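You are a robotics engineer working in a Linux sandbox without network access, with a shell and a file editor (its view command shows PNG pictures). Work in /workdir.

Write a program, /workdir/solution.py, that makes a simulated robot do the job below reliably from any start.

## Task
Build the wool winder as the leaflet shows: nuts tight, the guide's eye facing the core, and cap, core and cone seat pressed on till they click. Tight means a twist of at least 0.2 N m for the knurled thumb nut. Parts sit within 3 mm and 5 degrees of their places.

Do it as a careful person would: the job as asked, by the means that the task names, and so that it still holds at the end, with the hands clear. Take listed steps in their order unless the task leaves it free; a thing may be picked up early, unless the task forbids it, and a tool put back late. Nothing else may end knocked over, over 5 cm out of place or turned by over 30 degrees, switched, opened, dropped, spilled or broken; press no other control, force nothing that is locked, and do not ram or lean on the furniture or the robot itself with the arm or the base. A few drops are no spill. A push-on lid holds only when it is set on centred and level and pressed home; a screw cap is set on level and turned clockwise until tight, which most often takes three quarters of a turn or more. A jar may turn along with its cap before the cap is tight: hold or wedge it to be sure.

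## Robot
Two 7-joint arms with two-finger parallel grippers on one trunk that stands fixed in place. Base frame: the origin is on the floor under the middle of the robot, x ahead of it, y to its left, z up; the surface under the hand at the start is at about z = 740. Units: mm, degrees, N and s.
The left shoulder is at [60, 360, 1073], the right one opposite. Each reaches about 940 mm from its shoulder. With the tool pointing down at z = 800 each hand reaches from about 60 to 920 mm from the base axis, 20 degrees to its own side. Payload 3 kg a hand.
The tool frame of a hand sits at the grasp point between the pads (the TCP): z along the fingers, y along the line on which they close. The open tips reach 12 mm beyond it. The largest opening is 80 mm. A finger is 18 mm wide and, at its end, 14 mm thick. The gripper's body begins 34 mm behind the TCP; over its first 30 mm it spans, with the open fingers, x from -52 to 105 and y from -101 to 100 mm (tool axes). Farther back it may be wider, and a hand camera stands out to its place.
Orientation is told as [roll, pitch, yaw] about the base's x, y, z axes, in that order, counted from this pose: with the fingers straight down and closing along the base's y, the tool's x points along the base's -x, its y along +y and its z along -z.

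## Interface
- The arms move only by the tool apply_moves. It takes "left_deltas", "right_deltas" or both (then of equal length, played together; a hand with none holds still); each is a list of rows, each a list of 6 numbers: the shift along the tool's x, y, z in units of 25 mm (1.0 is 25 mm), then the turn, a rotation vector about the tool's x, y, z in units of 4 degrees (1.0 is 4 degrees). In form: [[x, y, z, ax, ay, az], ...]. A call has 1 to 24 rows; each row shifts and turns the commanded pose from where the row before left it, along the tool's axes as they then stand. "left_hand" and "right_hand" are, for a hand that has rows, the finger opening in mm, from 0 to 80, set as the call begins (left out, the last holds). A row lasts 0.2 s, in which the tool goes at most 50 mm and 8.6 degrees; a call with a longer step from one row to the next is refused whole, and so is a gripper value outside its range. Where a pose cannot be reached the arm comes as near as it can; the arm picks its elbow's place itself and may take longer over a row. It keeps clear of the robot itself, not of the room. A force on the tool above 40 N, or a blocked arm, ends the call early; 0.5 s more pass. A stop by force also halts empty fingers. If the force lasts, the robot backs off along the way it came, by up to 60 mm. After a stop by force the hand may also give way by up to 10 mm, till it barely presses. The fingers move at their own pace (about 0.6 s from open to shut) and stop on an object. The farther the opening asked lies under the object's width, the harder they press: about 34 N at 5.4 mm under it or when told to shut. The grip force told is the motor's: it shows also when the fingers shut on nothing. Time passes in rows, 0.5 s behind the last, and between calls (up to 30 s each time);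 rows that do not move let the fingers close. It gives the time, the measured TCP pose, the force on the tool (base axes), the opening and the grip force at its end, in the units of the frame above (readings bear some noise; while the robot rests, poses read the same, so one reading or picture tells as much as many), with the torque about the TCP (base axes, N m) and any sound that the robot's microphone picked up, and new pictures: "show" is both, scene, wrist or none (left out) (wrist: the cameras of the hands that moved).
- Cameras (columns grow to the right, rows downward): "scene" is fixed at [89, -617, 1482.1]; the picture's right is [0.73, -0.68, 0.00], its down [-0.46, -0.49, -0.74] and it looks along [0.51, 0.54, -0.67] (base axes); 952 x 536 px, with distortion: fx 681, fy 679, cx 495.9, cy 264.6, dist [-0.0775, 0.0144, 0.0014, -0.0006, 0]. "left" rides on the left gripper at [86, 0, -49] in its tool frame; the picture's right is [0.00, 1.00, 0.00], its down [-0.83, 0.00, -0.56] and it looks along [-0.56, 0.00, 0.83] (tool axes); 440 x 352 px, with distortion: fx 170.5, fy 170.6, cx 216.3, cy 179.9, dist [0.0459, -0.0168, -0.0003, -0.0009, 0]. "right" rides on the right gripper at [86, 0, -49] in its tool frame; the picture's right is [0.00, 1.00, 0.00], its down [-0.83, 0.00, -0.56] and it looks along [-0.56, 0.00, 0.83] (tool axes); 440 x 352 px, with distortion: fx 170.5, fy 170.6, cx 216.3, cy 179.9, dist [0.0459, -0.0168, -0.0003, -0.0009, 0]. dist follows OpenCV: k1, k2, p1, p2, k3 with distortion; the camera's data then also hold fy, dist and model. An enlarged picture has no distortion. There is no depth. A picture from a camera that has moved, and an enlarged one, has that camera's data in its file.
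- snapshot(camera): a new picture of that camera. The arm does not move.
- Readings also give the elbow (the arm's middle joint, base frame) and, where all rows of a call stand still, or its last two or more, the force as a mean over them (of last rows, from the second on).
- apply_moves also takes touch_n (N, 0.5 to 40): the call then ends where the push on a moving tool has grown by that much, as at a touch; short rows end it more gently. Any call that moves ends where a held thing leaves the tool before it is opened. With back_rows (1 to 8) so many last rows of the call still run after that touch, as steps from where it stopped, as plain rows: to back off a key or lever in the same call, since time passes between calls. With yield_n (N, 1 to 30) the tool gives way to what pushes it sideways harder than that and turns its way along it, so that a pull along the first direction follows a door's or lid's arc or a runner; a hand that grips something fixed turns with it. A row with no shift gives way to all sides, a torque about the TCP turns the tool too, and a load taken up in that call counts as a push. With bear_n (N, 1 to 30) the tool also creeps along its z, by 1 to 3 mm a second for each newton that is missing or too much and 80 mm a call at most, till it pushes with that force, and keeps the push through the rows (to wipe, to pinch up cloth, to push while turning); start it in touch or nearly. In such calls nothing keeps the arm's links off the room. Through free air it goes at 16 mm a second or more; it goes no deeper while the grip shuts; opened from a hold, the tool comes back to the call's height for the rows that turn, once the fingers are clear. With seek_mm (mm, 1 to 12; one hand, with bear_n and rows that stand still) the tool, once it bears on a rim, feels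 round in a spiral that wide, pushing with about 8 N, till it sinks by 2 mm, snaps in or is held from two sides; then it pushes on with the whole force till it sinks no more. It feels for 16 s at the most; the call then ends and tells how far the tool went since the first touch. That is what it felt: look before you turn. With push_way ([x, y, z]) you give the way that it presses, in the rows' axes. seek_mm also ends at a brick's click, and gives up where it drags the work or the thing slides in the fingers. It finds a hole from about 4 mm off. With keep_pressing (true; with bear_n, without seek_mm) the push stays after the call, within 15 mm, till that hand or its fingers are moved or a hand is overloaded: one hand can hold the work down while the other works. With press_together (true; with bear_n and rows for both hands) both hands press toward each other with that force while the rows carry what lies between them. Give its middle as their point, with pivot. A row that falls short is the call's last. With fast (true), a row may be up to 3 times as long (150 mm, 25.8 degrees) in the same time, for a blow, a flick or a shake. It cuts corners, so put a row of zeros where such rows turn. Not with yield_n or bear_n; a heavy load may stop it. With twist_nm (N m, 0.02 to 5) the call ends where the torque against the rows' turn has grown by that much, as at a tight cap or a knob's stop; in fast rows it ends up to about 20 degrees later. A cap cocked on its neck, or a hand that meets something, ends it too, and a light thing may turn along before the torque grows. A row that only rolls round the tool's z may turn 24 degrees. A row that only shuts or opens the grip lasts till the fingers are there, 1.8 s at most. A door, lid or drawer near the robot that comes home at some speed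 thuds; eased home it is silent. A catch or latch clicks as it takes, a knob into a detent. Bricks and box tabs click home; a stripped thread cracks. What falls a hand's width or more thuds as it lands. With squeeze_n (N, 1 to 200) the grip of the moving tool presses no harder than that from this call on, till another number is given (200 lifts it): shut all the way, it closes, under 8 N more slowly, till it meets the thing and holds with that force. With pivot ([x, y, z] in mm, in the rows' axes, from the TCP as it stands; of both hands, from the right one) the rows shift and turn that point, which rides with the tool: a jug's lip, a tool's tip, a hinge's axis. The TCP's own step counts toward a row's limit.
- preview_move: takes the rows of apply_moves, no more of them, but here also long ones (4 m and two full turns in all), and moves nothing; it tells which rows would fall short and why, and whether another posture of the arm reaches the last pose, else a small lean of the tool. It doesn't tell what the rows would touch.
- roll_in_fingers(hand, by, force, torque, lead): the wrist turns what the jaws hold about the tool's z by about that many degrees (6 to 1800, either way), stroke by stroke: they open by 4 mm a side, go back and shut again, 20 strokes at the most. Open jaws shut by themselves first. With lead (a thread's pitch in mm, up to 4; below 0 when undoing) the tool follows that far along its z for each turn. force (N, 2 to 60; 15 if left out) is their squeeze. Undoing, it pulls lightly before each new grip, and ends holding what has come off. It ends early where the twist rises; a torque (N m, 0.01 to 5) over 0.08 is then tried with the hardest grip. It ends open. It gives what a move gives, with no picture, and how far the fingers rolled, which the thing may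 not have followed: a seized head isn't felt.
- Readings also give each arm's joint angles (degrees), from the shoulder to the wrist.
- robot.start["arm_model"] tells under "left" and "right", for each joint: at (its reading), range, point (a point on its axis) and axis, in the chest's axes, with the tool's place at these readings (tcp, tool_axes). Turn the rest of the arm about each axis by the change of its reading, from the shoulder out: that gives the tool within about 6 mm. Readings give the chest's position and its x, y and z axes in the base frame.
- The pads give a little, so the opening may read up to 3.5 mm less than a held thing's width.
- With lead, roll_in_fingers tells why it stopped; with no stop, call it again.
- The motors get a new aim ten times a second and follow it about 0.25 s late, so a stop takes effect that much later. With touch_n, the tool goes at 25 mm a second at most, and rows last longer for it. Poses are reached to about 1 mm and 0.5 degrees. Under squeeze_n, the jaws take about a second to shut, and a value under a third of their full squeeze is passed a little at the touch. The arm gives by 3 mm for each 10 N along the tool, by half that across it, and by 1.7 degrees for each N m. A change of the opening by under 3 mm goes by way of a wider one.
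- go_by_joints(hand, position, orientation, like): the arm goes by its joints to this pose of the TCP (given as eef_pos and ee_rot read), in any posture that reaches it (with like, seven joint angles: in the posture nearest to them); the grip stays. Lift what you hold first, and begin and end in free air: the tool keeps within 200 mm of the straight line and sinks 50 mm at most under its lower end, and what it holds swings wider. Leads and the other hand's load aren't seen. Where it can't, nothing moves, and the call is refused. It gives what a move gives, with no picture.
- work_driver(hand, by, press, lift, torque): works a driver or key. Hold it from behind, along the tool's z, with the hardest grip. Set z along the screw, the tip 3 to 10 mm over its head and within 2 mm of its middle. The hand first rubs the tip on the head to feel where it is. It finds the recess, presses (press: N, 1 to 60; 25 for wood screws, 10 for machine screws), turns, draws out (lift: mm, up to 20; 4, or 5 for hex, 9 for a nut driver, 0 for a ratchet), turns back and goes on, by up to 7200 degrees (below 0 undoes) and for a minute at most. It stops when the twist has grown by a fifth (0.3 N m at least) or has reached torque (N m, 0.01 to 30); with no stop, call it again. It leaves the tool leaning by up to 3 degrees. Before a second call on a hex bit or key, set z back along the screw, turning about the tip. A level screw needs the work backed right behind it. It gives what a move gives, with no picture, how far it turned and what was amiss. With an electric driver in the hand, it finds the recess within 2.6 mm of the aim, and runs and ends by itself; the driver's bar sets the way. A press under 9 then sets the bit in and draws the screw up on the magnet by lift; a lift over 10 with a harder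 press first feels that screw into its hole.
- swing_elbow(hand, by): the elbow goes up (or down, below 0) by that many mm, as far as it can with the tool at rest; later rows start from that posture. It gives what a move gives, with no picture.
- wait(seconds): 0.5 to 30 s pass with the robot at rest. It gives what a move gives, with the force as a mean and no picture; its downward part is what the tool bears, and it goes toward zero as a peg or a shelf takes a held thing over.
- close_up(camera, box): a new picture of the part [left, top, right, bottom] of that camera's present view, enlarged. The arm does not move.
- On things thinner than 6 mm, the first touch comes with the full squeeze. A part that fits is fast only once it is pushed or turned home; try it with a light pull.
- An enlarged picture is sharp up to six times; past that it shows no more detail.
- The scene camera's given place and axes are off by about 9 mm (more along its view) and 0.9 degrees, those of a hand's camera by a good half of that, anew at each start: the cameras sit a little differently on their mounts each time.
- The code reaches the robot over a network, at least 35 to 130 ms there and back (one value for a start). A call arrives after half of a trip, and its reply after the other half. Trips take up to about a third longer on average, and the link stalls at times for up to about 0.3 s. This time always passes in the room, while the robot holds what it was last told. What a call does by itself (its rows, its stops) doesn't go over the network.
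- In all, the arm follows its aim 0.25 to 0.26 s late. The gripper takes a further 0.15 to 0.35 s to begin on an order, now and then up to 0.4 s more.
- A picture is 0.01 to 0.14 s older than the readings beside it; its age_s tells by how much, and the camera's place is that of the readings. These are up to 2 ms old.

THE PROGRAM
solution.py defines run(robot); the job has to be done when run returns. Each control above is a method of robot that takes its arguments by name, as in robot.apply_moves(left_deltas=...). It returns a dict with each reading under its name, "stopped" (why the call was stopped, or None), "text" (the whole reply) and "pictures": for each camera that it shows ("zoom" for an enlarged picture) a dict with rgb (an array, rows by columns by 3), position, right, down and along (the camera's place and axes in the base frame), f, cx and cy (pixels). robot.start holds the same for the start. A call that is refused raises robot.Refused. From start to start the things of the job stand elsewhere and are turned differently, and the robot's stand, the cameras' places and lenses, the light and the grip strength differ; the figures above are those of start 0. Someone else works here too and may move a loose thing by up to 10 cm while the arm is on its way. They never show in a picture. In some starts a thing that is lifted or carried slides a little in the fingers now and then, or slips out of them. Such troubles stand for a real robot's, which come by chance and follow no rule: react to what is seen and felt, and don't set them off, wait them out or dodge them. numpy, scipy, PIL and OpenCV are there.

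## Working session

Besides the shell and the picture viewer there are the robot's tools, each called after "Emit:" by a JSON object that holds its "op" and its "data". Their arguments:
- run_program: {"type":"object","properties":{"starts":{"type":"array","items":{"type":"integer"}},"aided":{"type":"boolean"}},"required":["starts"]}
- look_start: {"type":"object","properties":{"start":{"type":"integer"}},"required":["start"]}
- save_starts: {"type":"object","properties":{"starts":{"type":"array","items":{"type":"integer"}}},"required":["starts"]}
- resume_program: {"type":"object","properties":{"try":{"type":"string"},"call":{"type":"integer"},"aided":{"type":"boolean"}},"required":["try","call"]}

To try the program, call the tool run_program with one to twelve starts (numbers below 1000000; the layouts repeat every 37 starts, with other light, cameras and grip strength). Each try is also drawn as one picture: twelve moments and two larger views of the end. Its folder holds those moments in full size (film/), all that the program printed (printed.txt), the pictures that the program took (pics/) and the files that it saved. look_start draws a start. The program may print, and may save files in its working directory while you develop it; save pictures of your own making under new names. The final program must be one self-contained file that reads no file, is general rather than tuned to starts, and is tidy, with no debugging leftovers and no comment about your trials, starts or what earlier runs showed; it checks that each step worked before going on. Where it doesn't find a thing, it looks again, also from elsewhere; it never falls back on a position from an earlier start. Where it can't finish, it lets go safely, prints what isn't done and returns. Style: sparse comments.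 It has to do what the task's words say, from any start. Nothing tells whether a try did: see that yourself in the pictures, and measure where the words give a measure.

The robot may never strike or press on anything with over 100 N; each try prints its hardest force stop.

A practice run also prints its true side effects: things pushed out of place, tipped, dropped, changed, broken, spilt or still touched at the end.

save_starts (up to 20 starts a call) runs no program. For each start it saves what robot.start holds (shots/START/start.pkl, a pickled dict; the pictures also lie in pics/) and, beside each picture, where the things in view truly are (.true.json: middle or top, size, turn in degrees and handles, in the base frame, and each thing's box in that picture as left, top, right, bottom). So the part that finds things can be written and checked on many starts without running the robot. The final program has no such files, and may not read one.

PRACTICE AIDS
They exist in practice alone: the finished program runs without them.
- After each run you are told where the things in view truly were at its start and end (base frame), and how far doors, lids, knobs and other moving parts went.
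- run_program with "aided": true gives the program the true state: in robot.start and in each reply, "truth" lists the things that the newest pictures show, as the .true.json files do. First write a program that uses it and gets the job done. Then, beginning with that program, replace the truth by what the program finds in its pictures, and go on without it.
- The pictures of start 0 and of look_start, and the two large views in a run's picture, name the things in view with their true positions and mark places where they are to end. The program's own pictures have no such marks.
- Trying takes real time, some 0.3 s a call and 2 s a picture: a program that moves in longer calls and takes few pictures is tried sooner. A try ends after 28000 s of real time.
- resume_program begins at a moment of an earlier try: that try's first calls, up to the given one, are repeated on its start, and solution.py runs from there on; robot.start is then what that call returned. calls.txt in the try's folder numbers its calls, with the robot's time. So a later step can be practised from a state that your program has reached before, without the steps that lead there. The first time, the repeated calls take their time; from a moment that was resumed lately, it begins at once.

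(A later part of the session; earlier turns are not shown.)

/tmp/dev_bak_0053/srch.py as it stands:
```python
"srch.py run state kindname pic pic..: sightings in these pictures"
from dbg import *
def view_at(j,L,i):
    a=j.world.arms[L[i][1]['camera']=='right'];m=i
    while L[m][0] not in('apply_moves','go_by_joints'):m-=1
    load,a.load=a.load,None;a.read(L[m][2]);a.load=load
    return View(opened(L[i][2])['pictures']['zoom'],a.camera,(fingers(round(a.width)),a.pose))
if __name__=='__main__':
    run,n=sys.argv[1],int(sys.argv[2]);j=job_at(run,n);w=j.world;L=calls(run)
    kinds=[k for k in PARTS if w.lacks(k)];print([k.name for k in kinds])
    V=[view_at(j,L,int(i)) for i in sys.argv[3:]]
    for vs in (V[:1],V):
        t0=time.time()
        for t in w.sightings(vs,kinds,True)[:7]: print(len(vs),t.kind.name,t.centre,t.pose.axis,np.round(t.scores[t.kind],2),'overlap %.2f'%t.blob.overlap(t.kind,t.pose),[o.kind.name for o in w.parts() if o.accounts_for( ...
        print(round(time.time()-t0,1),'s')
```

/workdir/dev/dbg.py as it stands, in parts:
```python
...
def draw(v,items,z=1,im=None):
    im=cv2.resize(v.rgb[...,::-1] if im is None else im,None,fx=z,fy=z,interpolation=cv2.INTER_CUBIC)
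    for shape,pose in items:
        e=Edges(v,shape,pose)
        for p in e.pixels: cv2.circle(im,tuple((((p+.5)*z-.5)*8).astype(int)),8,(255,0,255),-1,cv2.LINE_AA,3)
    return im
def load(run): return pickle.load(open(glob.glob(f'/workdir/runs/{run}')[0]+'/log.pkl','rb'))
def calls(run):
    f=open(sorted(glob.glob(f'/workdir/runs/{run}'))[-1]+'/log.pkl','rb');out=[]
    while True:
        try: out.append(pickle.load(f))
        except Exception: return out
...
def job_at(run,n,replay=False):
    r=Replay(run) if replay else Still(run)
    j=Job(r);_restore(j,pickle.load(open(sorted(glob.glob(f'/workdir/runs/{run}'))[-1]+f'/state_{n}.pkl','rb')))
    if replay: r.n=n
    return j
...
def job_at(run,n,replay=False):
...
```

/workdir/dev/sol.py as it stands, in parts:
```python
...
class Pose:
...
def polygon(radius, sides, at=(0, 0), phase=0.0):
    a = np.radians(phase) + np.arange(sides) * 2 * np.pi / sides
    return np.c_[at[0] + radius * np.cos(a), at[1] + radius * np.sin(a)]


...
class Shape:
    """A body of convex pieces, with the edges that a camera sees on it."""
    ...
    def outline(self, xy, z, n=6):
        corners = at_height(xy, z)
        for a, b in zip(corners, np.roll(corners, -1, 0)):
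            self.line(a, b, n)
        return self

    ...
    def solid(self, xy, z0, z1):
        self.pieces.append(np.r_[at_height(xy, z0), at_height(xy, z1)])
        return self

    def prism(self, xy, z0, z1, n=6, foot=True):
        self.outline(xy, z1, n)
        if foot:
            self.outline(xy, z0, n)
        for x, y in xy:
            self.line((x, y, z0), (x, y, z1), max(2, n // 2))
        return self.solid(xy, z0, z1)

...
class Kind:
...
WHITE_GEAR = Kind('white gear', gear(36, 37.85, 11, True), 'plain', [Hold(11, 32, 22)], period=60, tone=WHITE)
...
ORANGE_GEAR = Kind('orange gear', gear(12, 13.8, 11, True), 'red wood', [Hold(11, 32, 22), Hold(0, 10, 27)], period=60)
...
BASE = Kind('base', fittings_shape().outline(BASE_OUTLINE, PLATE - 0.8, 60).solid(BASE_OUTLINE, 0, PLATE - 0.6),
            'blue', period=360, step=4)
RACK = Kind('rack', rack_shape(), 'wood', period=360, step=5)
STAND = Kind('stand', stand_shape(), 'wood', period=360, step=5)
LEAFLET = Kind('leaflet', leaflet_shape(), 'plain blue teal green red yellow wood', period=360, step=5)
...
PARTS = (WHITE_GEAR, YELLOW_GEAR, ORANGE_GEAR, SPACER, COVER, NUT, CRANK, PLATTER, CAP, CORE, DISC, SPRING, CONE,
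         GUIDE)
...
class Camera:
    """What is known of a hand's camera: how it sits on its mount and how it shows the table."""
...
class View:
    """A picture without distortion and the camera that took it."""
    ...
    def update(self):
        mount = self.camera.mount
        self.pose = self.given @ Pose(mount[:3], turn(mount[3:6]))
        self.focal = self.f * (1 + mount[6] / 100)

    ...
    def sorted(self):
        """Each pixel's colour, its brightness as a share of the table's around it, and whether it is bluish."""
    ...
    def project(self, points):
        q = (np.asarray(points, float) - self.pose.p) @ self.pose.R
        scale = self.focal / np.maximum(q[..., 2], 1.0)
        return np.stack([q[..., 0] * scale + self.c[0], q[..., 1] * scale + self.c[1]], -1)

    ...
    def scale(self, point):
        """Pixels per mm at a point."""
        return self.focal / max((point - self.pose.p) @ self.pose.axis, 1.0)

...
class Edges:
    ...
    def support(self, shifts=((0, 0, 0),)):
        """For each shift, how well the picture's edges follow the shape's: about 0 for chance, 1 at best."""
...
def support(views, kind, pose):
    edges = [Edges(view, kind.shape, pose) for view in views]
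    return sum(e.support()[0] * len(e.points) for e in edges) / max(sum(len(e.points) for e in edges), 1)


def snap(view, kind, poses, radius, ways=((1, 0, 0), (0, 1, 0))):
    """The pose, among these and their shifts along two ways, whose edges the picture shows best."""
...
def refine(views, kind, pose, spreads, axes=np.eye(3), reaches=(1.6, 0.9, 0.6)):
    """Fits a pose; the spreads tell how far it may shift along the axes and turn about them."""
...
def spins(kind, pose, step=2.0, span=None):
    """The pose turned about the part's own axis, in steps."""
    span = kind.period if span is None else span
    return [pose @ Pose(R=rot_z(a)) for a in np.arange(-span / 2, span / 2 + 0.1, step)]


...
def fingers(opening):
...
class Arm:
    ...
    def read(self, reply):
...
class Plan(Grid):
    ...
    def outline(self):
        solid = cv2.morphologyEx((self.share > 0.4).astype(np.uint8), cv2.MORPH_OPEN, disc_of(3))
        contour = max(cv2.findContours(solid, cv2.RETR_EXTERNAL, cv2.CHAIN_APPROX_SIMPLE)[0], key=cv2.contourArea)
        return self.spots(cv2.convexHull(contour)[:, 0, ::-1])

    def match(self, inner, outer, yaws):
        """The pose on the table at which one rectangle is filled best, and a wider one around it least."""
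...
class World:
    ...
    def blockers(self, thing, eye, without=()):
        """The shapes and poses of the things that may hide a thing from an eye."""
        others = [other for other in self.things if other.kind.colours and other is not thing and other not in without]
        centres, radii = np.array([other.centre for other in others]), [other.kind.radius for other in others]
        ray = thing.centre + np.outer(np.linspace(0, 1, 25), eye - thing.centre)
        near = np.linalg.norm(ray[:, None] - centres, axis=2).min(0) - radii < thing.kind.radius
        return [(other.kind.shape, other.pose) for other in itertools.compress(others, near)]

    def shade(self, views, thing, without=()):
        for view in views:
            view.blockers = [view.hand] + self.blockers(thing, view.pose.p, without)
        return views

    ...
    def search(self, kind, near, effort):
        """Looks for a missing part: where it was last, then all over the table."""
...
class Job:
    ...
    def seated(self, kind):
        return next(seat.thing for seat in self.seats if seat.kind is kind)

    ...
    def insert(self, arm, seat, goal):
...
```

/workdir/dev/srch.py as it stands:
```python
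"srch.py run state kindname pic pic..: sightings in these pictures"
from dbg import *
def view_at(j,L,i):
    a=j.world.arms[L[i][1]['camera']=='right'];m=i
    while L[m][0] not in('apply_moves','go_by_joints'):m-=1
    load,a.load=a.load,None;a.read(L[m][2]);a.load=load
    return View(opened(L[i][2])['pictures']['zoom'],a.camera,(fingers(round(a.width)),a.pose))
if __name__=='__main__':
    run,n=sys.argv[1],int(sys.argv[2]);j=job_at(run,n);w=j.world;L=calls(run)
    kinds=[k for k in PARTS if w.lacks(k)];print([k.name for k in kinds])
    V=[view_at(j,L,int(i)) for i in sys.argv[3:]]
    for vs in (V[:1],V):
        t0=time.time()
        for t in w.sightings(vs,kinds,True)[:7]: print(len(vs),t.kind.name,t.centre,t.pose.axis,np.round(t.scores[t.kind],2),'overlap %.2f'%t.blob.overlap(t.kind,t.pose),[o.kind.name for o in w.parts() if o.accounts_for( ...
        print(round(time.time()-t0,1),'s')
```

```bash
cd /workdir/runs; for d in 019_* 02[0-4]_*; do [ -f $d/notes.txt ] && grep -B1 "TROUBLE" $d/notes.txt | grep -v "^--" | paste - - | grep -v purpose | sed -E "s/\(\(left.*//" | awk -v d=$d -F'\t' '{print d, substr($1,1,50), "|", substr($2,1,100)}'; done | cut -c1-185 | head -80
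```

```text
019_start10 [198 377s]   torque 160.1 [-1.8  4.8  0.2] [-0.03  | [201 382s] TROUBLE Trouble('the nut is not tight yet') 
019_start10 [223 418s]   shut 26.3 error [ 0.94 -1.07 -0.06] f | [224 420s] TROUBLE Slipped('the thumb nut left the fingers') 
019_start10 [417 767s]   shut 25.8 error [-0.21 -0.32  0.41] f | [418 770s] TROUBLE Slipped('the thumb nut left the fingers') 
019_start10 [585 1016s]   torque -177.4 [ 0.2 -0.6 -0.2] [ 0.1 | [588 1020s] TROUBLE Trouble('the nut is not tight yet') 
019_start10 [611 1059s]   torque -176.9 [-1.  -0.5  2.9] [0.01 | [614 1062s] TROUBLE Trouble('the nut is not tight yet') 
019_start10 [637 1101s]   torque -176.6 [-0.7 -0.4  0.1] [0.02 | [640 1104s] TROUBLE Trouble('the nut is not tight yet') 
019_start10 [668 1151s]   torque -176.6 [-1.5  3.8  0.2] [-0.0 | [671 1155s] TROUBLE Trouble('the nut is not tight yet') 
019_start11 [267 492s] meeting [430.     0.   857.95] [-0.1    | [269 501s] TROUBLE Slipped('the platter left the fingers') 
019_start6 [111 191s]   verify spacer 0.75 [ 1.1   1.19 -0.08 | [112 193s] TROUBLE Slipped('the gear cover left the fingers') 
019_start6 [145 229s] search gear cover 2 | [159 245s] TROUBLE Trouble('the gear cover could not be taken') 
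019_start6 [167 265s] study ((gear cover 0.1)) [625.43 122.08 | [167 265s] TROUBLE Trouble('the gear cover could not be taken') 
019_start6 [167 265s] search gear cover 0 | [169 271s] TROUBLE Trouble('the gear cover could not be taken') 
019_start6 [234 356s] study ((gear cover 0.09)) [619.75  99.4 | [234 356s] TROUBLE Trouble('the gear cover could not be taken') 
019_start6 [234 356s] search gear cover 0 | [236 361s] TROUBLE Trouble('the gear cover could not be taken') 
019_start6 [255 385s] search gear cover 1 | [269 397s] TROUBLE Trouble('the gear cover could not be taken') 
019_start6 [269 397s] search gear cover 0 | [271 403s] TROUBLE Trouble('the gear cover could not be taken') 
019_start6 [279 423s] study ((gear cover 0.17)) [628.16 -90.2 | [279 423s] TROUBLE Trouble('the gear cover could not be taken') 
019_start6 [311 455s] search gear cover 2 | [325 469s] TROUBLE Trouble('the gear cover could not be taken') 
019_start6 [332 488s] study ((gear cover 0.12)) [625.91 -61.5 | [332 488s] TROUBLE Trouble('the gear cover could not be taken') 
019_start6 [369 533s] study ((gear cover 0.03)) [ 601.15 -138 | [369 533s] TROUBLE Trouble('the gear cover could not be taken') 
019_start6 [388 558s] search gear cover 1 | [402 571s] TROUBLE Trouble('the gear cover could not be taken') 
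019_start7 [150 266s]   sought 7.97 force [ 0.4 -0.9 -0.1] of | [151 268s] TROUBLE Trouble('the thumb nut did not go on') 
019_start7 [210 367s]   torque 156.1 [ 3.5 -1.8  0.5] [-0.03  | [213 373s] TROUBLE Trouble('the nut is not tight yet') 
019_start7 [251 444s]   torque 155.6 [-0.6  0.4  0.9] [0.01 0 | [254 448s] TROUBLE Trouble('the nut is not tight yet') 
019_start7 [277 487s]   torque 155.0 [-2.2  3.6 -0.3] [ 0.1   | [280 491s] TROUBLE Trouble('the nut is not tight yet') 
019_start7 [303 530s]   torque 154.8 [ 0.1  2.8 -0.5] [ 0.1   | [306 534s] TROUBLE Trouble('the nut is not tight yet') 
019_start7 [329 574s]   torque 155.7 [-0.3 -0.2  0.4] [0.   0 | [332 578s] TROUBLE Trouble('the nut is not tight yet') 
019_start7 [355 617s]   torque 155.2 [ 0.3 -0.2  0.4] [ 0.05  | [358 621s] TROUBLE Trouble('the nut is not tight yet') 
019_start7 [381 661s]   torque 155.4 [1.7 2.9 0.6] [-0.12  0. | [384 664s] TROUBLE Trouble('the nut is not tight yet') 
019_start7 [407 704s]   torque 155.1 [-0.8 -0.4  0.3] [-0.03  | [410 708s] TROUBLE Trouble('the nut is not tight yet') 
019_start7 [433 746s]   torque 155.0 [-0.4 -0.1  0. ] [ 0.08  | [436 751s] TROUBLE Trouble('the nut is not tight yet') 
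019_start7 [459 791s]   torque 155.5 [-0.6  4.3  0.9] [0.02 0 | [462 795s] TROUBLE Trouble('the nut is not tight yet') 
019_start8 [93 178s]   sought 3.17 force [ 0.5 -0.3  0.9] off | [94 180s] TROUBLE Trouble('the spacer did not go on') 
019_start8 [119 210s] examine spacer ((spacer 0.01) (axle cap | [128 226s] TROUBLE Trouble('the spacer could not be taken') 
019_start8 [152 266s] set down spacer 1.0 [499.36 160.12 753. | [155 274s] TROUBLE Blocked('the left arm did not get through') 
019_start8 [419 742s] study ((crank 0.77)) [ 701.55 -196.7    | [419 742s] TROUBLE Trouble('no crank is in sight') 
019_start8 [476 867s] socket 0.54 0.83 0.28 [ 0.65  0.7  -0.5 | [479 877s] TROUBLE Blocked('the right arm did not get through') 
019_start8 [482 879s] TROUBLE Refused('it found no way there; | 
019_start8 [491 890s] TROUBLE Blocked('the right arm did not  | 
022_start13 [193 353s] examine thumb nut ((thumb nut 0.02) (te | [204 380s] TROUBLE Trouble('the thumb nut could not be taken') 
022_start13 [292 534s] meeting [500.     0.   864.67] [-0.08   | [294 543s] TROUBLE Blocked('the right arm did not get through') 
022_start15 [82 162s] examine spacer ((spacer 0.04) (axle cap  | [92 183s] TROUBLE Trouble('the spacer could not be taken') 
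022_start15 [108 211s] == fit spacer | [108 211s] TROUBLE Trouble('the spacer could not be taken') 
022_start15 [410 734s] == fit tension spring | [410 734s] TROUBLE Trouble('the tension spring could not be taken') 
022_start15 [410 734s] search tension spring 0 | [412 743s] TROUBLE Trouble('the tension spring could not be taken') 
022_start15 [412 743s] search tension spring 0 | [414 753s] TROUBLE Trouble('the tension spring could not be taken') 
022_start15 [414 753s] search tension spring 0 | [416 760s] TROUBLE Trouble('the tension spring could not be taken') 
022_start15 [416 760s] search tension spring 0 | [418 767s] TROUBLE Trouble('the tension spring could not be taken') 
022_start15 [418 767s] search tension spring 0 | [420 774s] TROUBLE Trouble('the tension spring could not be taken') 
022_start15 [420 774s] search tension spring 0 | [422 782s] TROUBLE Trouble('the tension spring could not be taken') 
022_start15 [422 782s] search tension spring 0 | [424 790s] TROUBLE Trouble('the tension spring could not be taken') 
022_start15 [424 790s] search tension spring 0 | [426 797s] TROUBLE Trouble('the tension spring could not be taken') 
022_start15 [426 797s] search tension spring 0 | [428 804s] TROUBLE Trouble('the tension spring could not be taken') 
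022_start15 [428 804s] search tension spring 0 | [430 812s] TROUBLE Trouble('the tension spring could not be taken') 
022_start15 [430 812s] search tension spring 0 | [432 823s] TROUBLE Trouble('the tension spring could not be taken') 
022_start15 [432 823s] search tension spring 0 | [434 832s] TROUBLE Trouble('the tension spring could not be taken') 
022_start15 [434 832s] search tension spring 0 | [436 842s] TROUBLE Trouble('the tension spring could not be taken') 
022_start17 [357 615s]   sought -1.61 force [ 0.4 -0.2  0.3] o | [358 617s] TROUBLE Trouble('the tension spring did not go on') 
022_start17 [383 648s] examine thumb nut ((thumb nut -0.0)) [  | [383 648s] TROUBLE Trouble('the thumb nut could not be taken') 
022_start18 [91 167s]   sought 43.71 force [-1.2 -0.1  0.7] of | [92 168s] TROUBLE Trouble('the spacer did not go on') 
022_start18 [133 241s] examine spacer ((spacer 0.2)) [ 0.   -0 | [133 241s] TROUBLE Trouble('the spacer could not be taken') 
022_start19 [38 81s] examine white gear ((white gear 0.02)) [- | [48 105s] TROUBLE Trouble('the white gear could not be taken') 
022_start6 [53 103s] examine yellow gear ((yellow gear 0.1))  | [63 126s] TROUBLE Trouble('the yellow gear could not be taken') 
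023_start15 [52 92s] examine yellow gear ((yellow gear 0.04))  | [61 107s] TROUBLE Trouble('the yellow gear could not be taken') 
023_start37 [107 183s]   sought 27.04 force [ 0.4 -0.6 -0.5] o | [108 184s] TROUBLE Trouble('the spacer did not go on') 
023_start39 [107 185s]   sought 28.42 force [ 1.7 -0.8  1.8] o | [108 187s] TROUBLE Trouble('the spacer did not go on') 
023_start39 [307 587s]   sought -5.11 force [-0.7  0.7  0.3] o | [308 588s] TROUBLE Trouble('the crank did not go on') 
023_start40 [83 159s] examine spacer ((spacer 0.2) (axle cap 0 | [92 173s] TROUBLE Trouble('the spacer could not be taken') 
023_start40 [106 201s]   sought 38.98 force [ 0.3 -0.8 -0.2] o | [107 202s] TROUBLE Trouble('the spacer did not go on') 
023_start40 [170 306s]   shut 25.5 error [0.85 2.02 1.56] forc | [171 308s] TROUBLE Slipped('the thumb nut left the fingers') 
023_start40 [617 1184s]   verify yarn guide 0.03 [-0.56  1.27  | [617 1184s] TROUBLE Trouble('the yarn guide is not on its seat') 
023_start40 [645 1237s] examine yarn guide ((yarn guide 0.25)) | [645 1237s] TROUBLE Trouble('the yarn guide could not be taken') 
023_start40 [668 1272s] study ((yarn guide 0.25)) [558.85 155. | [668 1272s] TROUBLE Trouble('the yarn guide could not be taken') 
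023_start40 [690 1307s] study ((yarn guide 0.36)) [555.72 155. | [690 1307s] TROUBLE Trouble('the yarn guide could not be taken') 
023_start40 [713 1343s] study ((yarn guide 0.19)) [563.44 220. | [713 1343s] TROUBLE Trouble('the yarn guide could not be taken') 
023_start40 [735 1377s] study ((yarn guide 0.13)) [561.83 216. | [735 1377s] TROUBLE Trouble('the yarn guide could not be taken') 
023_start40 [757 1412s] study ((yarn guide 0.15)) [567.98 220. | [757 1412s] TROUBLE Trouble('the yarn guide could not be taken') 
023_start40 [779 1446s] study ((yarn guide 0.22)) [562.21 217. | [779 1446s] TROUBLE Trouble('the yarn guide could not be taken') 
023_start40 [801 1480s] study ((yarn guide 0.31)) [557.72 156. | [801 1480s] TROUBLE Trouble('the yarn guide could not be taken') 
023_start40 [823 1514s] study ((yarn guide 0.18)) [570.06 212. | [823 1514s] TROUBLE Trouble('the yarn guide could not be taken') 
```

```bash
cd /workdir/runs; for d in 01[5-9]_* 02[0-4]_*; do [ -f $d/notes.txt ] && grep -B1 "TROUBLE Slipped" $d/notes.txt | grep -v "^--" | paste - - | grep -v purpose | awk -v d=$d -F'\t' '{print d, substr($1,1,34), "|", substr($2,1,170)}' | sed -E 's/TROUBLE Slipped//; s/left the fingers//; s/stopped in row/row/'; done | cut -c1-215; grep -n -A14 "== fit crank" 024_start76/notes.txt | cut -c1-150 | head -40
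```

```text
018_start2 [107 221s]   shut 21.9 error [ 0.6 | [108 225s] ('the orange gear ') ((left [ 430.   479.7 1030.3] None) (right [677.3 133.  828.9] None))
018_start2 [201 390s]   shut 26.4 error [-0.0 | [202 394s] ('the thumb nut ') ((left [498.8 162.2 779.1] None) (right [ 432.9 -481.9 1027.2] None))
018_start2 [291 568s]   shut 25.8 error [-1.3 | [292 572s] ('the thumb nut ') ((left [694.3  30.4 824.4] row 14 (left hand): the held thing left the tool; the commanded pose is
018_start2 [326 652s]   shut 25.6 error [-0.4 | [327 654s] ('the thumb nut ') ((left [668.7 105.7 829.1] row 9 (left hand): the held thing left the tool; the commanded pose is 
018_start5 [92 175s]   shut 14.3 error [ 1.62 | [93 178s] ('the spacer ') ((left [635.5 225.  836.8] None) (right [ 429.3 -479.4 1030.6] None))
018_start5 [147 281s]   shut 51.6 error [ 0.6 | [148 284s] ('the gear cover ') ((left [627.  341.6 787.5] row 10 (left hand): the held thing left the tool; the commanded pose i
018_start5 [292 564s]   shut 28.0 error [-2.6 | [293 567s] ('the crank ') ((left [ 677.8 -100.3  795. ] row 11 (left hand): the held thing left the tool; the commanded pose is 
018_start5 [581 1258s]   shut 25.9 error [1.5 | [582 1260s] ('the thumb nut ') ((left [511.  104.5 792.2] row 7 (left hand): the held thing left the tool; the commanded pose is
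019_start10 [223 418s]   shut 26.3 error [ 0.9 | [224 420s] ('the thumb nut ') ((left [561.1 130.  802.5] row 7 (left hand): the held thing left the tool; the commanded pose is 
019_start10 [417 767s]   shut 25.8 error [-0.2 | [418 770s] ('the thumb nut ') ((left [505.1  20.1 795.3] row 11 (left hand): the held thing left the tool; the commanded pose is
019_start11 [267 492s] meeting [430.     0.    | [269 501s] ('the platter ') ((left [426.9 126.7 856.5] None) (right [ 471.8 -209.6  827.5] row 19 (right hand): the held thing l
019_start6 [111 191s]   verify spacer 0.75 [  | [112 193s] ('the gear cover ') ((left [628.1  53.8 843.4] row 3 (left hand): the held thing left the tool; the commanded pose is
023_start40 [170 306s]   shut 25.5 error [0.85 | [171 308s] ('the thumb nut ') ((left [698.  147.4 799.8] row 7 (left hand): the held thing left the tool; the commanded pose is 
023_start41 [69 126s]   shut 21.4 error [ 1.99 | [70 129s] ('the orange gear ') ((left [620.4 -46.9 833.8] row 12 (left hand): the held thing left the tool; the commanded pose i
023_start51 [94 172s]   shut 21.3 error [-0.68 | [95 176s] ('the orange gear ') ((left [690.1 -17.  839.2] None) (right [ 431.4 -482.8 1028. ] None))
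023_start51 [122 220s]   shut 15.2 error [-1.2 | [123 223s] ('the spacer ') ((left [628.9 145.3 829.8] row 9 (left hand): the held thing left the tool; the commanded pose is now
023_start51 [210 358s]   verify spacer 0.78 [  | [211 360s] ('the gear cover ') ((left [666.5  47.2 838.7] row 4 (left hand): the held thing left the tool; the commanded pose is
024_start39 [148 293s]   verify spacer 0.84 [1 | [152 298s] ('the gear cover ') ((left [671.7 153.5 824.7] row 5 (left hand): the held thing left the tool; the commanded pose is
024_start76 [306 570s]   lowered 11.94 force [ | [307 572s] ('the crank ') ((left [ 428.8  479.4 1029.3] None) (right [651.1 210.8 807.2] row 2 (right hand): the held thing left
117:[277 510s] == fit crank
118-[281 519s] examine crank ((crank 0.75)) [0.32 0.88 0.29]
119-[282 519s] grasp right crank tcp in part [-0.  0. 22.] lean 2.22 roll (598.79 -18.57) q7 -2.3
120-[285 524s]   shut 29.1 error [ 0.18  0.46 -0.38] force [0.5 0.1 0. ]
121-[288 530s]   load (0.64 0.59) [ 0.6  -0.36 -0.49] [-0.12  0.88  0.73]
122-[288 530s]   base shift True [-0.09 -0.92  0.  ]
123-[288 530s]   verify white gear 0.45 [1.63 0.15 0.27] turn -30.16
124-[292 536s]   lowered 20.94 force [-0.7 -0.1  0.4] off [0.37 0.47]
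125-[293 541s]   sought 12.24 force [ 0.1 -0.3  0.6] off [-1.1   0.88] clock: 541.0
126-[294 542s]   lowered 12.24 force [-0.2  0.1 -0.2] off [-0.9   0.88]
127-[295 546s]   sought 12.32 force [ 0.8  1.3 -1. ] off [-1.06  0.31] clock: 546.1
128-[297 548s]   lowered 12.03 force [-0.3 -0.6 -0.1] off [-0.65  0.26]
129-[298 554s]   sought 11.94 force [0.  0.  0.6] off [-0.91  0.67] clock: 554.1
130-[300 557s]   lowered 11.81 force [ 0.6  1.5 -0.2] off [-1.17  0.4 ]
131-[301 560s]   sought 11.78 force [-1.1 -1.6  0.8] off [-0.96  1.31] clock: 560.2
--
136:[308 574s] == fit crank
137-[308 574s] search crank 0
138-[321 606s] study () None None
139-[334 635s] study () None None
140-[348 651s] search crank 1
141-[362 666s] search crank 2
142-[376 680s] search crank 3
143-[390 704s] search crank 4
144-[404 730s] TROUBLE Trouble('no crank is in sight') ((left [ 431.4  480.5 1028.8] None) (right [ 432.9 -479.4 1028.6] None))
145:[404 730s] == fit crank
146-[404 730s] search crank 0
147-[418 754s] search crank 1
148-[432 770s] search crank 2
149-[446 786s] search crank 3
150-[460 812s] search crank 4
151-[474 835s] TROUBLE Trouble('no crank is in sight') ((left [ 431.   478.3 1029.7] None) (right [ 430.2 -478.3 1029.3] None))
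152:[474 835s] == fit crank
153-[474 835s] search crank 0
154-[488 857s] search crank 1
155-[502 870s] search crank 2
156-[516 886s] search crank 3
157-[530 906s] search crank 4
158-[544 928s] TROUBLE Trouble('no crank is in sight') ((left [ 431.6  480.  1029.7] None) (right [ 432.4 -478.7 1029.7] None))
159:[544 928s] == fit crank
```

```bash
cd /workdir/dev; export OMP_NUM_THREADS=1 OPENBLAS_NUM_THREADS=1; cat > /tmp/t.py <<'E'
import sys;sys.path.insert(0,'/workdir/dev')
from dbg import *
from srch import view_at
ims=[]
for run,st,pics in (('024_start76',308,(310,312)),('023_start51',211,()),):
    if not pics: continue
    j=job_at(run,st);L=calls(run)
    print([i for i in range(st,st+30) if L[i][0]=='close_up'])
    for i in [i for i in range(st,st+30) if L[i][0]=='close_up'][:3]:
        v=view_at(j,L,i);t=v.sorted[1]
        a=v.rgb[...,::-1];b=cv2.applyColorMap(np.uint8(np.clip(t*100,0,255)),cv2.COLORMAP_JET)
        ims.append(np.vstack([a,b]))
cv2.imwrite('/tmp/a.png',np.hstack(ims))
E
python /tmp/t.py
```

```text
[311, 313, 315, 318, 321, 323, 325, 327, 330, 334, 336, 337]
```

View /tmp/a.png

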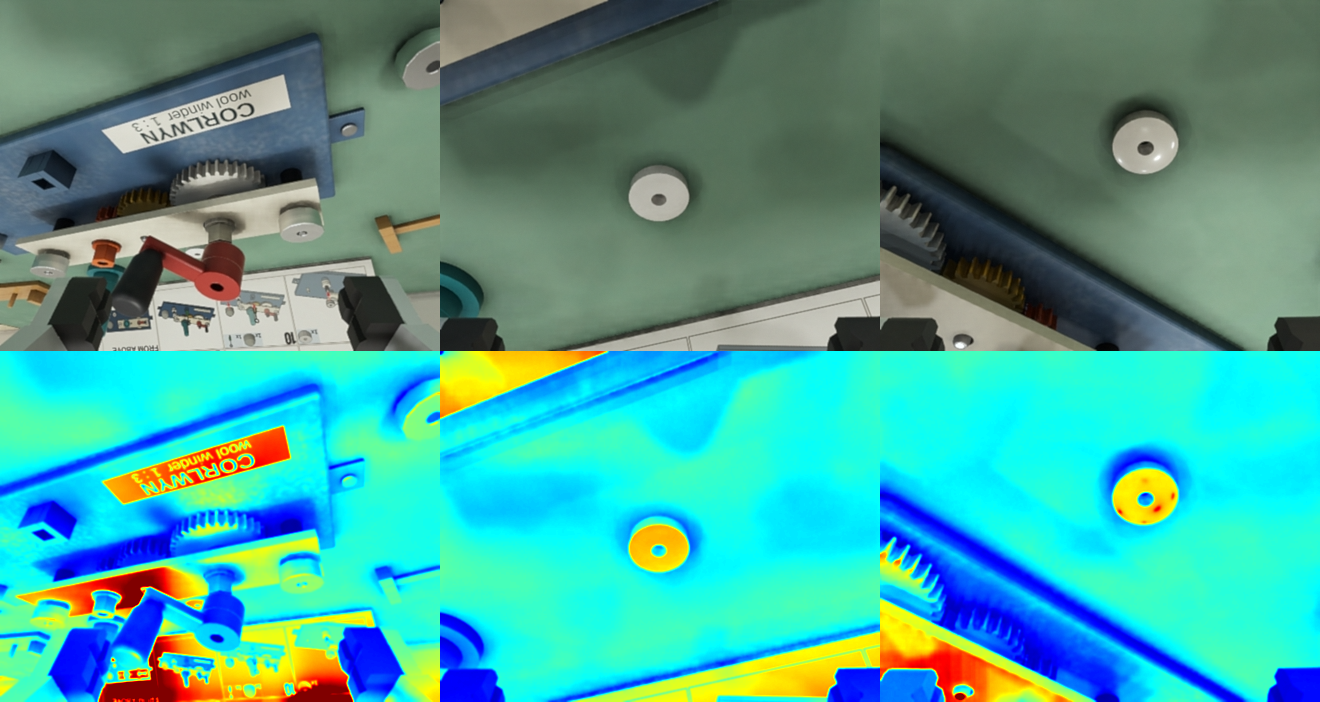

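```bash
cd /workdir/runs; for d in 02[2-4]_*; do python - <<E
import re
L=open('$d/notes.txt').read().split('\n')
out={'white':[], 'orange':[]};cur=''
for l in L:
    m=re.search(r'== fit (\S+)',l)
    if m: cur=m[1][:2]
    m=re.search(r'verify (white|orange) gear (\S+) .* turn (\S+)',l)
    if m and (abs(float(m[3]))>3.5 or cur in('cr','pl')): out[m[1]].append('%s:%.2f/%.0f'%(cur,float(m[2]),float(m[3])))
    m=re.search(r'(lowered|sought) (\S+)',l)
    if m and cur in('cr','pl'): out['white' if cur=='cr' else 'orange'].append(m[1][0]+'%.0f'%float(m[2]))
print('$d'[2:].replace('_start',':'),'W',*out['white'],'| O',*out['orange'])
E
done
```

```text
2:10 W cr:0.55/-0 l22 s0 | O ge:0.37/-11 pl:0.71/12 l0
2:13 W ye:0.90/-30 ge:0.62/30 cr:0.61/0 l-0 | O ge:0.41/-7 pl:0.75/7 l-0
2:15 W cr:0.62/0 l1 | O pl:0.78/1 l0
2:16 W cr:0.50/-0 l1 | O pl:0.73/3 l-0
2:17 W cr:0.57/0 l1 | O ge:0.47/-4 pl:0.77/4 l-0
2:18 W cr:0.46/1 l22 s1 | O pl:0.80/-1 l12 s0
2:19 W ye:0.93/-21 ge:0.78/21 cr:0.43/-0 l1 | O pl:0.77/-1 l0
2:38 W ye:0.75/10 ge:0.71/-10 cr:0.34/-15 l0 | O pl:0.81/-2 l12 s0
2:6 W ye:0.93/-20 ge:0.73/20 cr:0.54/-11 l13 s13 l12 s1 | O ge:0.49/-4 pl:0.74/4 l1
2:7 W ye:0.85/10 ge:0.75/-10 cr:0.56/0 l-0 | O ge:0.45/-5 pl:0.73/5 l-0
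3:15 W ge:0.69/-10 cr:0.51/10 l13 s1 | O ge:0.48/-10 pl:0.78/10 l12 s-0
3:37 W cr:0.43/-0 l0 | O ge:0.55/-4 pl:0.75/3 l12 s0
3:39 W ge:0.71/-10 cr:0.58/-30 l14 s13 l13 s13 l12 s12 l12 s12 l12 s12 l12 s-5 cr:0.59/-19 l0 | O or:0.77/-10 l12 s0
3:40 W cr:0.62/0 l12 s-0 | O ge:0.50/-6 pl:0.52/4 l13 s1
3:41 W ye:0.80/-20 ge:0.75/-30 cr:0.66/-10 l-0 | O pl:0.80/-1 l12 s0
3:42 W cr:0.64/0 l12 s0 | O pl:0.77/1 l12 s0
3:44 W cr:0.59/1 l0 | O pl:0.78/1 l12 s0
3:45 W | O
3:50 W cr:0.58/0 l13 s1 | O ge:0.46/-7 pl:0.76/8 l0
3:51 W | O ge:0.51/-6
3:52 W cr:0.60/1 l0 | O pl:0.80/1 l12 s1
3:86 W cr:0.64/0 l13 s2 | O pl:0.73/1 l0
4:37 W cr:0.45/-10 l12 s12 l0 | O pl:0.70/-3 l0
4:39 W ye:0.82/10 ge:0.78/-10 cr:0.36/-9 l40 s37 cr:0.57/8 l13 s1 | O ge:0.50/-5 pl:0.78/2 l13 s1
4:41 W ye:0.89/10 ge:0.67/-10 cr:0.55/0 l12 s0 | O ge:0.63/-11 ge:0.32/6 pl:0.73/11 l12 s0
4:42 W cr:0.66/0 l22 s1 | O pl:0.76/-1 l-0
4:45 W cr:0.57/-0 l1 | O pl:0.78/3 l12 s1
4:76 W ye:0.91/-20 ge:0.66/30 ge:0.70/-12 cr:0.45/-30 l21 s12 l12 s12 l12 s12 l12 s12 l12 s12 l12 | O ge:0.49/-6 ge:0.50/-4
```

```bash
cd /workdir/dev; export OMP_NUM_THREADS=1 OPENBLAS_NUM_THREADS=1; grep -n "def prism" -A14 m_geo.py; cat > thex.py <<'E'
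from dbg import *
from srch import view_at
import re,os
if not os.path.exists('hexcases.pkl'):
    C=[]
    for d in sorted(glob.glob('/workdir/runs/02[2-4]*')):
        run=os.path.basename(d);cur=None;L=None
        for l in open(d+'/notes.txt'):
            m=re.match(r'\[(\d+) \S+ == fit (.*)',l)
            if m: cur=(int(m[1]),m[2].strip())
            m=re.match(r'\[(\d+) \S+   verify (white|orange) gear',l)
            if m and (cur[1],m[2]) in(('crank','white'),('platter','orange')):
                L=L or calls(run);i=int(m[1])
                if L[i][0]!='close_up':continue
                j=job_at(run,cur[0]);v=view_at(j,L,i);mate=j.seated(WHITE_GEAR if m[2]=='white' else ORANGE_GEAR)
                j.world.things=[t for t in j.world.things if t.kind.name!=cur[1]]
                j.world.shade([v],mate)
                T=[t for k in range(i-3,i+1) for t in L[k][2].get('truth') or [] if m[2]+' gear' in t['name']]
                names={id(k.shape):k.name for k in PARTS+(BASE,LEAFLET,RACK,STAND)}
                C.append((run,i,m[2],L[i][2]['pictures']['zoom'],vars(v.camera),(v.hand[1].p,v.hand[1].R),(mate.pose.p,mate.pose.R),T[-1] if T else None,[(names[id(s)],p.p,p.R) for s,p in v.blockers[1:]]))
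    pickle.dump(C,open('hexcases.pkl','wb'))
C=pickle.load(open('hexcases.pkl','rb'));print(len(C));print(C[0][7])
E
python thex.py
```

```text
151:    def prism(self, xy, z0, z1, n=6, foot=True):
152-        self.outline(xy, z1, n)
153-        if foot:
154-            self.outline(xy, z0, n)
155-        for x, y in xy:
156-            self.line((x, y, z0), (x, y, z1), max(2, n // 2))
157-        return self.solid(xy, z0, z1)
158-
159-    def cone(self, r0, z0, r1, z1, at=(0, 0), n=8):
160-        self.cones += [(r0, z0, r1, z1, *at, (k // 2 + 0.5) / n) for k in range(2 * n)]
161-        self.pieces.append(np.r_[at_height(polygon(r0, 20, at), z0), at_height(polygon(r1, 20, at), z1)])
162-        return self
163-
164-    def drum(self, r, z0, z1, at=(0, 0), n=36, foot=True):
165-        if foot:
52
{'name': 'large white gear', 'centre': [622.0, 100.0, 776.0], 'size': [75.0, 75.0, 44.0], 'yaw': 135.0, 'tilt': 0, 'foot_top_z': [754.0, 798.0]}
```

```bash
cd /workdir/dev; export OMP_NUM_THREADS=1 OPENBLAS_NUM_THREADS=1; cat >> thex.py <<'E'
K={k.name:k for k in PARTS+(BASE,LEAFLET,RACK,STAND)}
def case(c):
    run,i,name,pic,cam,hand,pose,T,bl=c
    camera=Camera();vars(camera).update(cam)
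    v=View({**pic,'rgb':cv2.imdecode(pic['rgb'],1)},camera,(fingers(28),Pose(*hand)))
    v.blockers=[v.hand]+[(K[n].shape,Pose(p,R)) for n,p,R in bl]
    return v,Pose(*pose)
if __name__=='__main__':
    HEX=Kind('hexagon',Shape().outline(polygon(9.35,6,phase=30),44,12).solid(polygon(9.35,6,phase=30),32,44),period=60)
    HEX2=Kind('hexagon',Shape().prism(polygon(9.35,6,phase=30),32,44,12),period=60)
    ims=[]
    for c in C:
        v,pose=case(c);T=c[7];s=''
        for H in (HEX,HEX2):
            p=refine([v],H,snap(v,H,spins(H,pose,1.5),2.0),(0.7,0.7,0.7,0.2,0.2,3))
            sc=[support([v],H,snap(v,H,[q],2.0)) for q in spins(H,p,10)]
            s+=' | fit %.2f second %.2f err %5.1f'%(support([v],H,p),max(sc[:2]+sc[5:]),(p.yaw-T['yaw']+30)%60-30 if T else 99)
        print(c[0],c[2],'scale %.1f'%v.scale(pose.p),s)
        if c[2]=='white':
            x,y=v.project(p([0,0,40])).astype(int);im=draw(v,[(HEX2.shape,p)],3);r=int(v.scale(pose.p)*3*18)
            im=cv2.getRectSubPix(im,(2*r,2*r),(3.*x,3.*y));ims.append(cv2.resize(im,(160,160),interpolation=cv2.INTER_AREA))
    while len(ims)%9:ims.append(ims[0]*0)
    cv2.imwrite('/tmp/a.png',np.vstack([np.hstack(ims[i:i+9]) for i in range(0,len(ims),9)]))
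E
python thex.py
```

```text
52
{'name': 'large white gear', 'centre': [622.0, 100.0, 776.0], 'size': [75.0, 75.0, 44.0], 'yaw': 135.0, 'tilt': 0, 'foot_top_z': [754.0, 798.0]}
022_start10 white scale 1.7  | fit 0.52 second 0.28 err   0.4 | fit 0.43 second 0.28 err   0.1
022_start10 orange scale 2.2  | fit 0.77 second 0.42 err  -0.6 | fit 0.61 second 0.38 err  -0.5
022_start13 white scale 1.7  | fit 0.44 second 0.28 err  -7.3 | fit 0.41 second 0.28 err   2.4
022_start13 orange scale 2.3  | fit 0.78 second 0.41 err   0.1 | fit 0.60 second 0.34 err  -0.3
022_start15 white scale 1.8  | fit 0.59 second 0.29 err  -0.2 | fit 0.54 second 0.27 err  -0.4
022_start15 orange scale 2.2  | fit 0.85 second 0.46 err   0.5 | fit 0.70 second 0.39 err   0.7
022_start16 white scale 1.7  | fit 0.48 second 0.28 err   0.7 | fit 0.46 second 0.27 err  -0.3
022_start16 orange scale 2.2  | fit 0.71 second 0.44 err   0.2 | fit 0.63 second 0.37 err   0.1
022_start17 white scale 1.7  | fit 0.62 second 0.45 err   1.4 | fit 0.62 second 0.45 err   1.6
022_start17 orange scale 2.3  | fit 0.79 second 0.42 err   0.1 | fit 0.65 second 0.35 err  -0.2
022_start18 white scale 2.0  | fit 0.47 second 0.29 err   1.1 | fit 0.48 second 0.30 err   0.2
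022_start18 orange scale 2.1  | fit 0.77 second 0.46 err   0.4 | fit 0.68 second 0.44 err   0.5
022_start19 white scale 2.0  | fit 0.42 second 0.29 err  -0.8 | fit 0.45 second 0.32 err  -0.9
022_start19 orange scale 2.1  | fit 0.77 second 0.45 err   0.9 | fit 0.65 second 0.36 err  -0.2
022_start38 white scale 1.8  | fit 0.53 second 0.37 err  -3.8 | fit 0.41 second 0.26 err  -1.5
022_start38 orange scale 2.2  | fit 0.77 second 0.43 err  -0.3 | fit 0.70 second 0.34 err   0.5
022_start6 white scale 1.8  | fit 0.49 second 0.27 err  -3.2 | fit 0.40 second 0.29 err  -5.7
022_start6 orange scale 2.2  | fit 0.73 second 0.39 err  -0.3 | fit 0.61 second 0.37 err  -0.5
022_start7 white scale 1.7  | fit 0.63 second 0.41 err  -0.3 | fit 0.58 second 0.33 err  -0.4
022_start7 orange scale 2.2  | fit 0.76 second 0.43 err   0.8 | fit 0.58 second 0.39 err   0.3
023_start15 white scale 1.7  | fit 0.39 second 0.24 err   0.4 | fit 0.34 second 0.25 err  -0.1
023_start15 orange scale 2.2  | fit 0.84 second 0.46 err  -0.3 | fit 0.68 second 0.40 err  -0.4
023_start37 white scale 1.8  | fit 0.30 second 0.26 err  -0.8 | fit 0.31 second 0.27 err  -1.0
023_start37 orange scale 2.7  | fit 0.82 second 0.46 err  -0.1 | fit 0.66 second 0.37 err  -0.1
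023_start39 white scale 1.6  | fit 0.45 second 0.44 err   4.9 | fit 0.50 second 0.60 err -25.3
023_start39 white scale 1.8  | fit 0.60 second 0.29 err  -0.9 | fit 0.53 second 0.31 err  -1.2
023_start40 white scale 1.4  | fit 0.62 second 0.40 err   1.8 | fit 0.64 second 0.38 err   1.9
023_start40 orange scale 2.5  | fit 0.24 second 0.11 err  -9.8 | fit 0.25 second 0.21 err -15.0
023_start41 white scale 1.6  | fit 0.58 second 0.37 err  -0.7 | fit 0.58 second 0.37 err  -0.3
023_start41 orange scale 2.2  | fit 0.80 second 0.41 err  -0.6 | fit 0.72 second 0.36 err  -0.6
023_start42 white scale 1.6  | fit 0.50 second 0.39 err   2.1 | fit 0.50 second 0.39 err   2.3
023_start42 orange scale 2.3  | fit 0.82 second 0.44 err   0.3 | fit 0.70 second 0.36 err   0.1
023_start44 white scale 1.8  | fit 0.66 second 0.36 err  -0.1 | fit 0.56 second 0.32 err  -0.7
023_start44 orange scale 2.2  | fit 0.84 second 0.43 err  -0.4 | fit 0.66 second 0.39 err  -0.8
023_start50 white scale 1.8  | fit 0.44 second 0.31 err  -0.9 | fit 0.48 second 0.25 err   1.0
023_start50 orange scale 2.2  | fit 0.79 second 0.44 err  -1.1 | fit 0.66 second 0.34 err   1.2
023_start52 white scale 1.6  | fit 0.49 second 0.47 err   1.4 | fit 0.41 second 0.42 err  -6.4
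023_start52 orange scale 2.2  | fit 0.82 second 0.41 err  -0.6 | fit 0.74 second 0.35 err  -0.0
023_start86 white scale 1.6  | fit 0.53 second 0.45 err   0.9 | fit 0.52 second 0.45 err   0.8
023_start86 orange scale 2.2  | fit 0.78 second 0.43 err   0.1 | fit 0.61 second 0.35 err  -0.4
024_start37 white scale 1.8  | fit 0.33 second 0.24 err  -1.6 | fit 0.35 second 0.28 err  -0.5
024_start37 orange scale 2.1  | fit 0.74 second 0.46 err   0.4 | fit 0.61 second 0.41 err  -0.5
024_start39 white scale 1.6  | fit 0.43 second 0.40 err  10.7 | fit 0.42 second 0.55 err  27.5
024_start39 white scale 1.8  | fit 0.51 second 0.26 err  -1.1 | fit 0.51 second 0.32 err  -2.2
024_start39 orange scale 2.2  | fit 0.74 second 0.38 err  -0.7 | fit 0.65 second 0.36 err  -1.1
024_start41 white scale 1.8  | fit 0.47 second 0.26 err  -2.8 | fit 0.35 second 0.23 err   1.3
024_start41 orange scale 2.2  | fit 0.77 second 0.40 err   1.1 | fit 0.61 second 0.36 err   0.5
024_start42 white scale 1.6  | fit 0.56 second 0.39 err   4.9 | fit 0.56 second 0.39 err   5.0
024_start42 orange scale 2.3  | fit 0.79 second 0.45 err  -0.1 | fit 0.67 second 0.38 err  -0.8
024_start45 white scale 1.8  | fit 0.53 second 0.28 err  -2.8 | fit 0.43 second 0.28 err  -3.8
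024_start45 orange scale 2.2  | fit 0.78 second 0.42 err  -0.1 | fit 0.70 second 0.34 err  -0.0
024_start76 white scale 1.5  | fit 0.68 second 0.56 err  -5.4 | fit 0.71 second 0.56 err  -6.9
```

View /tmp/a.png

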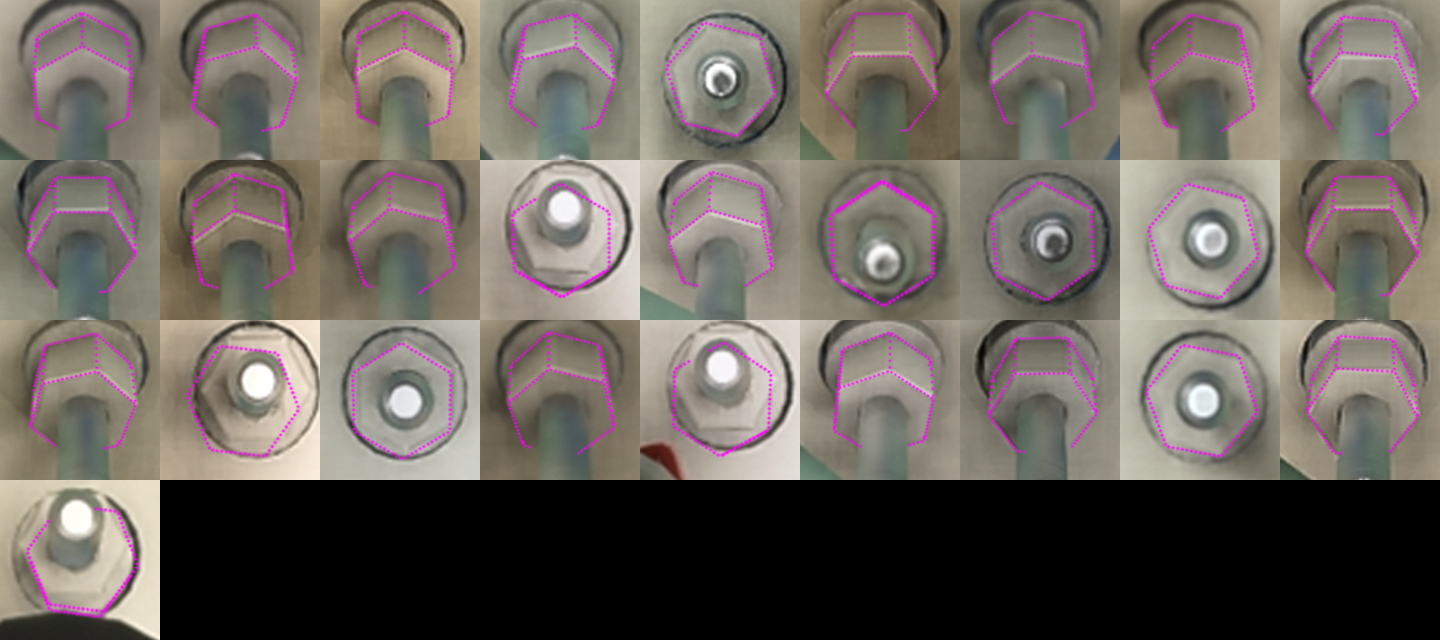

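```bash
cd /workdir/dev; export OMP_NUM_THREADS=1 OPENBLAS_NUM_THREADS=1; cat > thex2.py <<'E'
from dbg import *
import re,os
for d in sorted(glob.glob('/workdir/runs/02[2-4]*')):
    run=os.path.basename(d);L=calls(run);out=[]
    def tr(i):
        for k in range(i,0,-1):
            for t in L[k][2].get('truth') or []:
                if 'white gear' in t['name'] and t['centre'][2]>770 and t['centre'][2]<780: return t['yaw']
    first=None
    for l in open(d+'/notes.txt'):
        m=re.search(r'verify white gear .* turn (\S+)',l)
        if m and first is None: first=float(m[1])
        m=re.match(r'\[(\d+) \S+ == fit (yellow|orange|gear cover|thumb|crank|platter)',l)
        if m:
            st=pickle.load(open(d+'/state_%s.pkl'%m[1],'rb'))
            t=[t for t in st['things'] if t[0]=='white gear' and t[3] is not None]
            y=tr(int(m[1]))
            if t and y is not None: out.append('%s %.0f(%.0f)'%(m[2][:2],(Pose(*t[0][1]).yaw-y+30)%60-30,y))
    print(run[2:],'first turn',first,*out[:7])
E
python thex2.py
```

```text
2_start10 first turn 0.41 ye 0(135) or -0(135) ge -0(135) th 0(135) th 0(135) th 0(135) th 0(135)
2_start13 first turn -0.18 ye -0(-15) or 30(-15) ge 30(-15) th -0(-15) th -0(-15) th -0(-15) cr -0(-15)
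2_start15 first turn -0.11 ye 0(-105) or -0(-105) ge -0(-105) th 0(-105) th 0(-105) th 0(-105) th 0(-105)
2_start16 first turn -0.11 ye 0(-105) or 0(-105) ge 0(-105) th 0(-105) th 0(-105) cr 0(-105) pl 0(-105)
2_start17 first turn 0.26 ye -0(90) or -0(90) ge -0(90) th -0(90) th -0(90) cr -0(90) pl 0(90)
2_start18 first turn 0.33 ye 0(60) or -0(60) ge -0(60) th -0(60) th -0(60) th -0(60) cr -0(60)
2_start19 first turn -0.06 ye 0(150) or -20(150) ge -20(150) th 0(150) th 0(150) cr 0(150) pl 0(150)
2_start38 first turn 0.13 ye 0(-30) or 10(-30) ge 10(-30) th 0(-30) th 0(-30) cr 0(-30) pl 0(-30)
2_start6 first turn -0.14 ye 0(-90) ye 0(-90) or -20(-90) ge -20(-90) th 0(-90) th 0(-90) cr 0(-90)
2_start7 first turn 0.14 ye 0(135) or 10(135) ge 10(135) th 0(135) th 0(135) th 0(135) cr 0(135)
3_start15 first turn -0.07 ye 0(-105) ye 0(-105) or 0(-105) ge 0(-105) th -10(-105) th -10(-105) th -10(-105)
3_start37 first turn 0.18 ye 0(-150) or 0(-150) ge 0(-150) th 0(-150) th 0(-150) cr 0(-150) pl -0(-150)
3_start39 first turn -0.28 ye -0(135) or -0(135) ge -0(135) th -10(135) th -10(135) cr -10(135) cr 18(137)
3_start40 first turn 0.03 ye 0(150) or 0(150) ge 0(150) th 0(150) th 0(150) th 0(150) cr 0(150)
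3_start41 first turn -0.34 ye 0(120) or -20(120) or -20(120) ge -20(120) th 10(120) th 10(120) cr 10(120)
3_start42 first turn 0.09 ye 0(-165) or -0(-165) ge -0(-165) th 0(-165) th 0(-165) th 0(-165) cr 0(-165)
3_start44 first turn 0.03 ye 0(135) or -0(135) ge -0(135) th -1(136) th -1(136) th -1(136) cr -1(136)
3_start45 first turn -0.13 ye 0(165) or 0(165) ge 0(165) th 0(165) th 0(165) th 0(165) cr 0(165)
3_start50 first turn 0.24 ye -0(-15) or -0(-15) ge -0(-15) th -0(-15) th -0(-15) cr -0(-15) pl 0(-15)
3_start51 first turn 0.16 ye 0(75) or -0(75) or -0(75) ge -0(75) ge 0(75) ge 0(75) ge 0(75)
3_start52 first turn 0.13 ye -0(-105) or -0(-105) ge -0(-105) th -0(-105) th -0(-105) th -0(-105) th -0(-105)
3_start86 first turn 0.27 ye 0(15) ye 0(15) or 0(15) ge 0(15) th 0(15) th 0(15) cr 0(15)
4_start37 first turn 0.44 ye 0(-150) or 0(-150) ge 0(-150) th 0(-150) th 0(-150) cr 0(-150) pl -10(-150)
4_start39 first turn 0.04 ye -0(135) or 10(135) ge 10(135) ge -0(135) ge -0(135) ge -0(135) ge -0(135)
4_start41 first turn -0.06 ye 0(105) or 10(105) ge 10(105) ge -0(105) th -1(105) th -1(105) cr -1(105)
4_start42 first turn 0.07 ye -0(-165) ye -0(-165) or -0(-165) ge -0(-165) ge -0(-165) ge -0(-165) th -0(-165)
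4_start45 first turn -0.11 ye 0(165) or -0(165) ge -0(165) th 0(165) th 0(165) th 0(165) cr 0(165)
4_start76 first turn -0.03 ye -0(136) or -21(136) ge -21(136) ge 12(133) ge 12(133) th 0(133) th 0(133)
```

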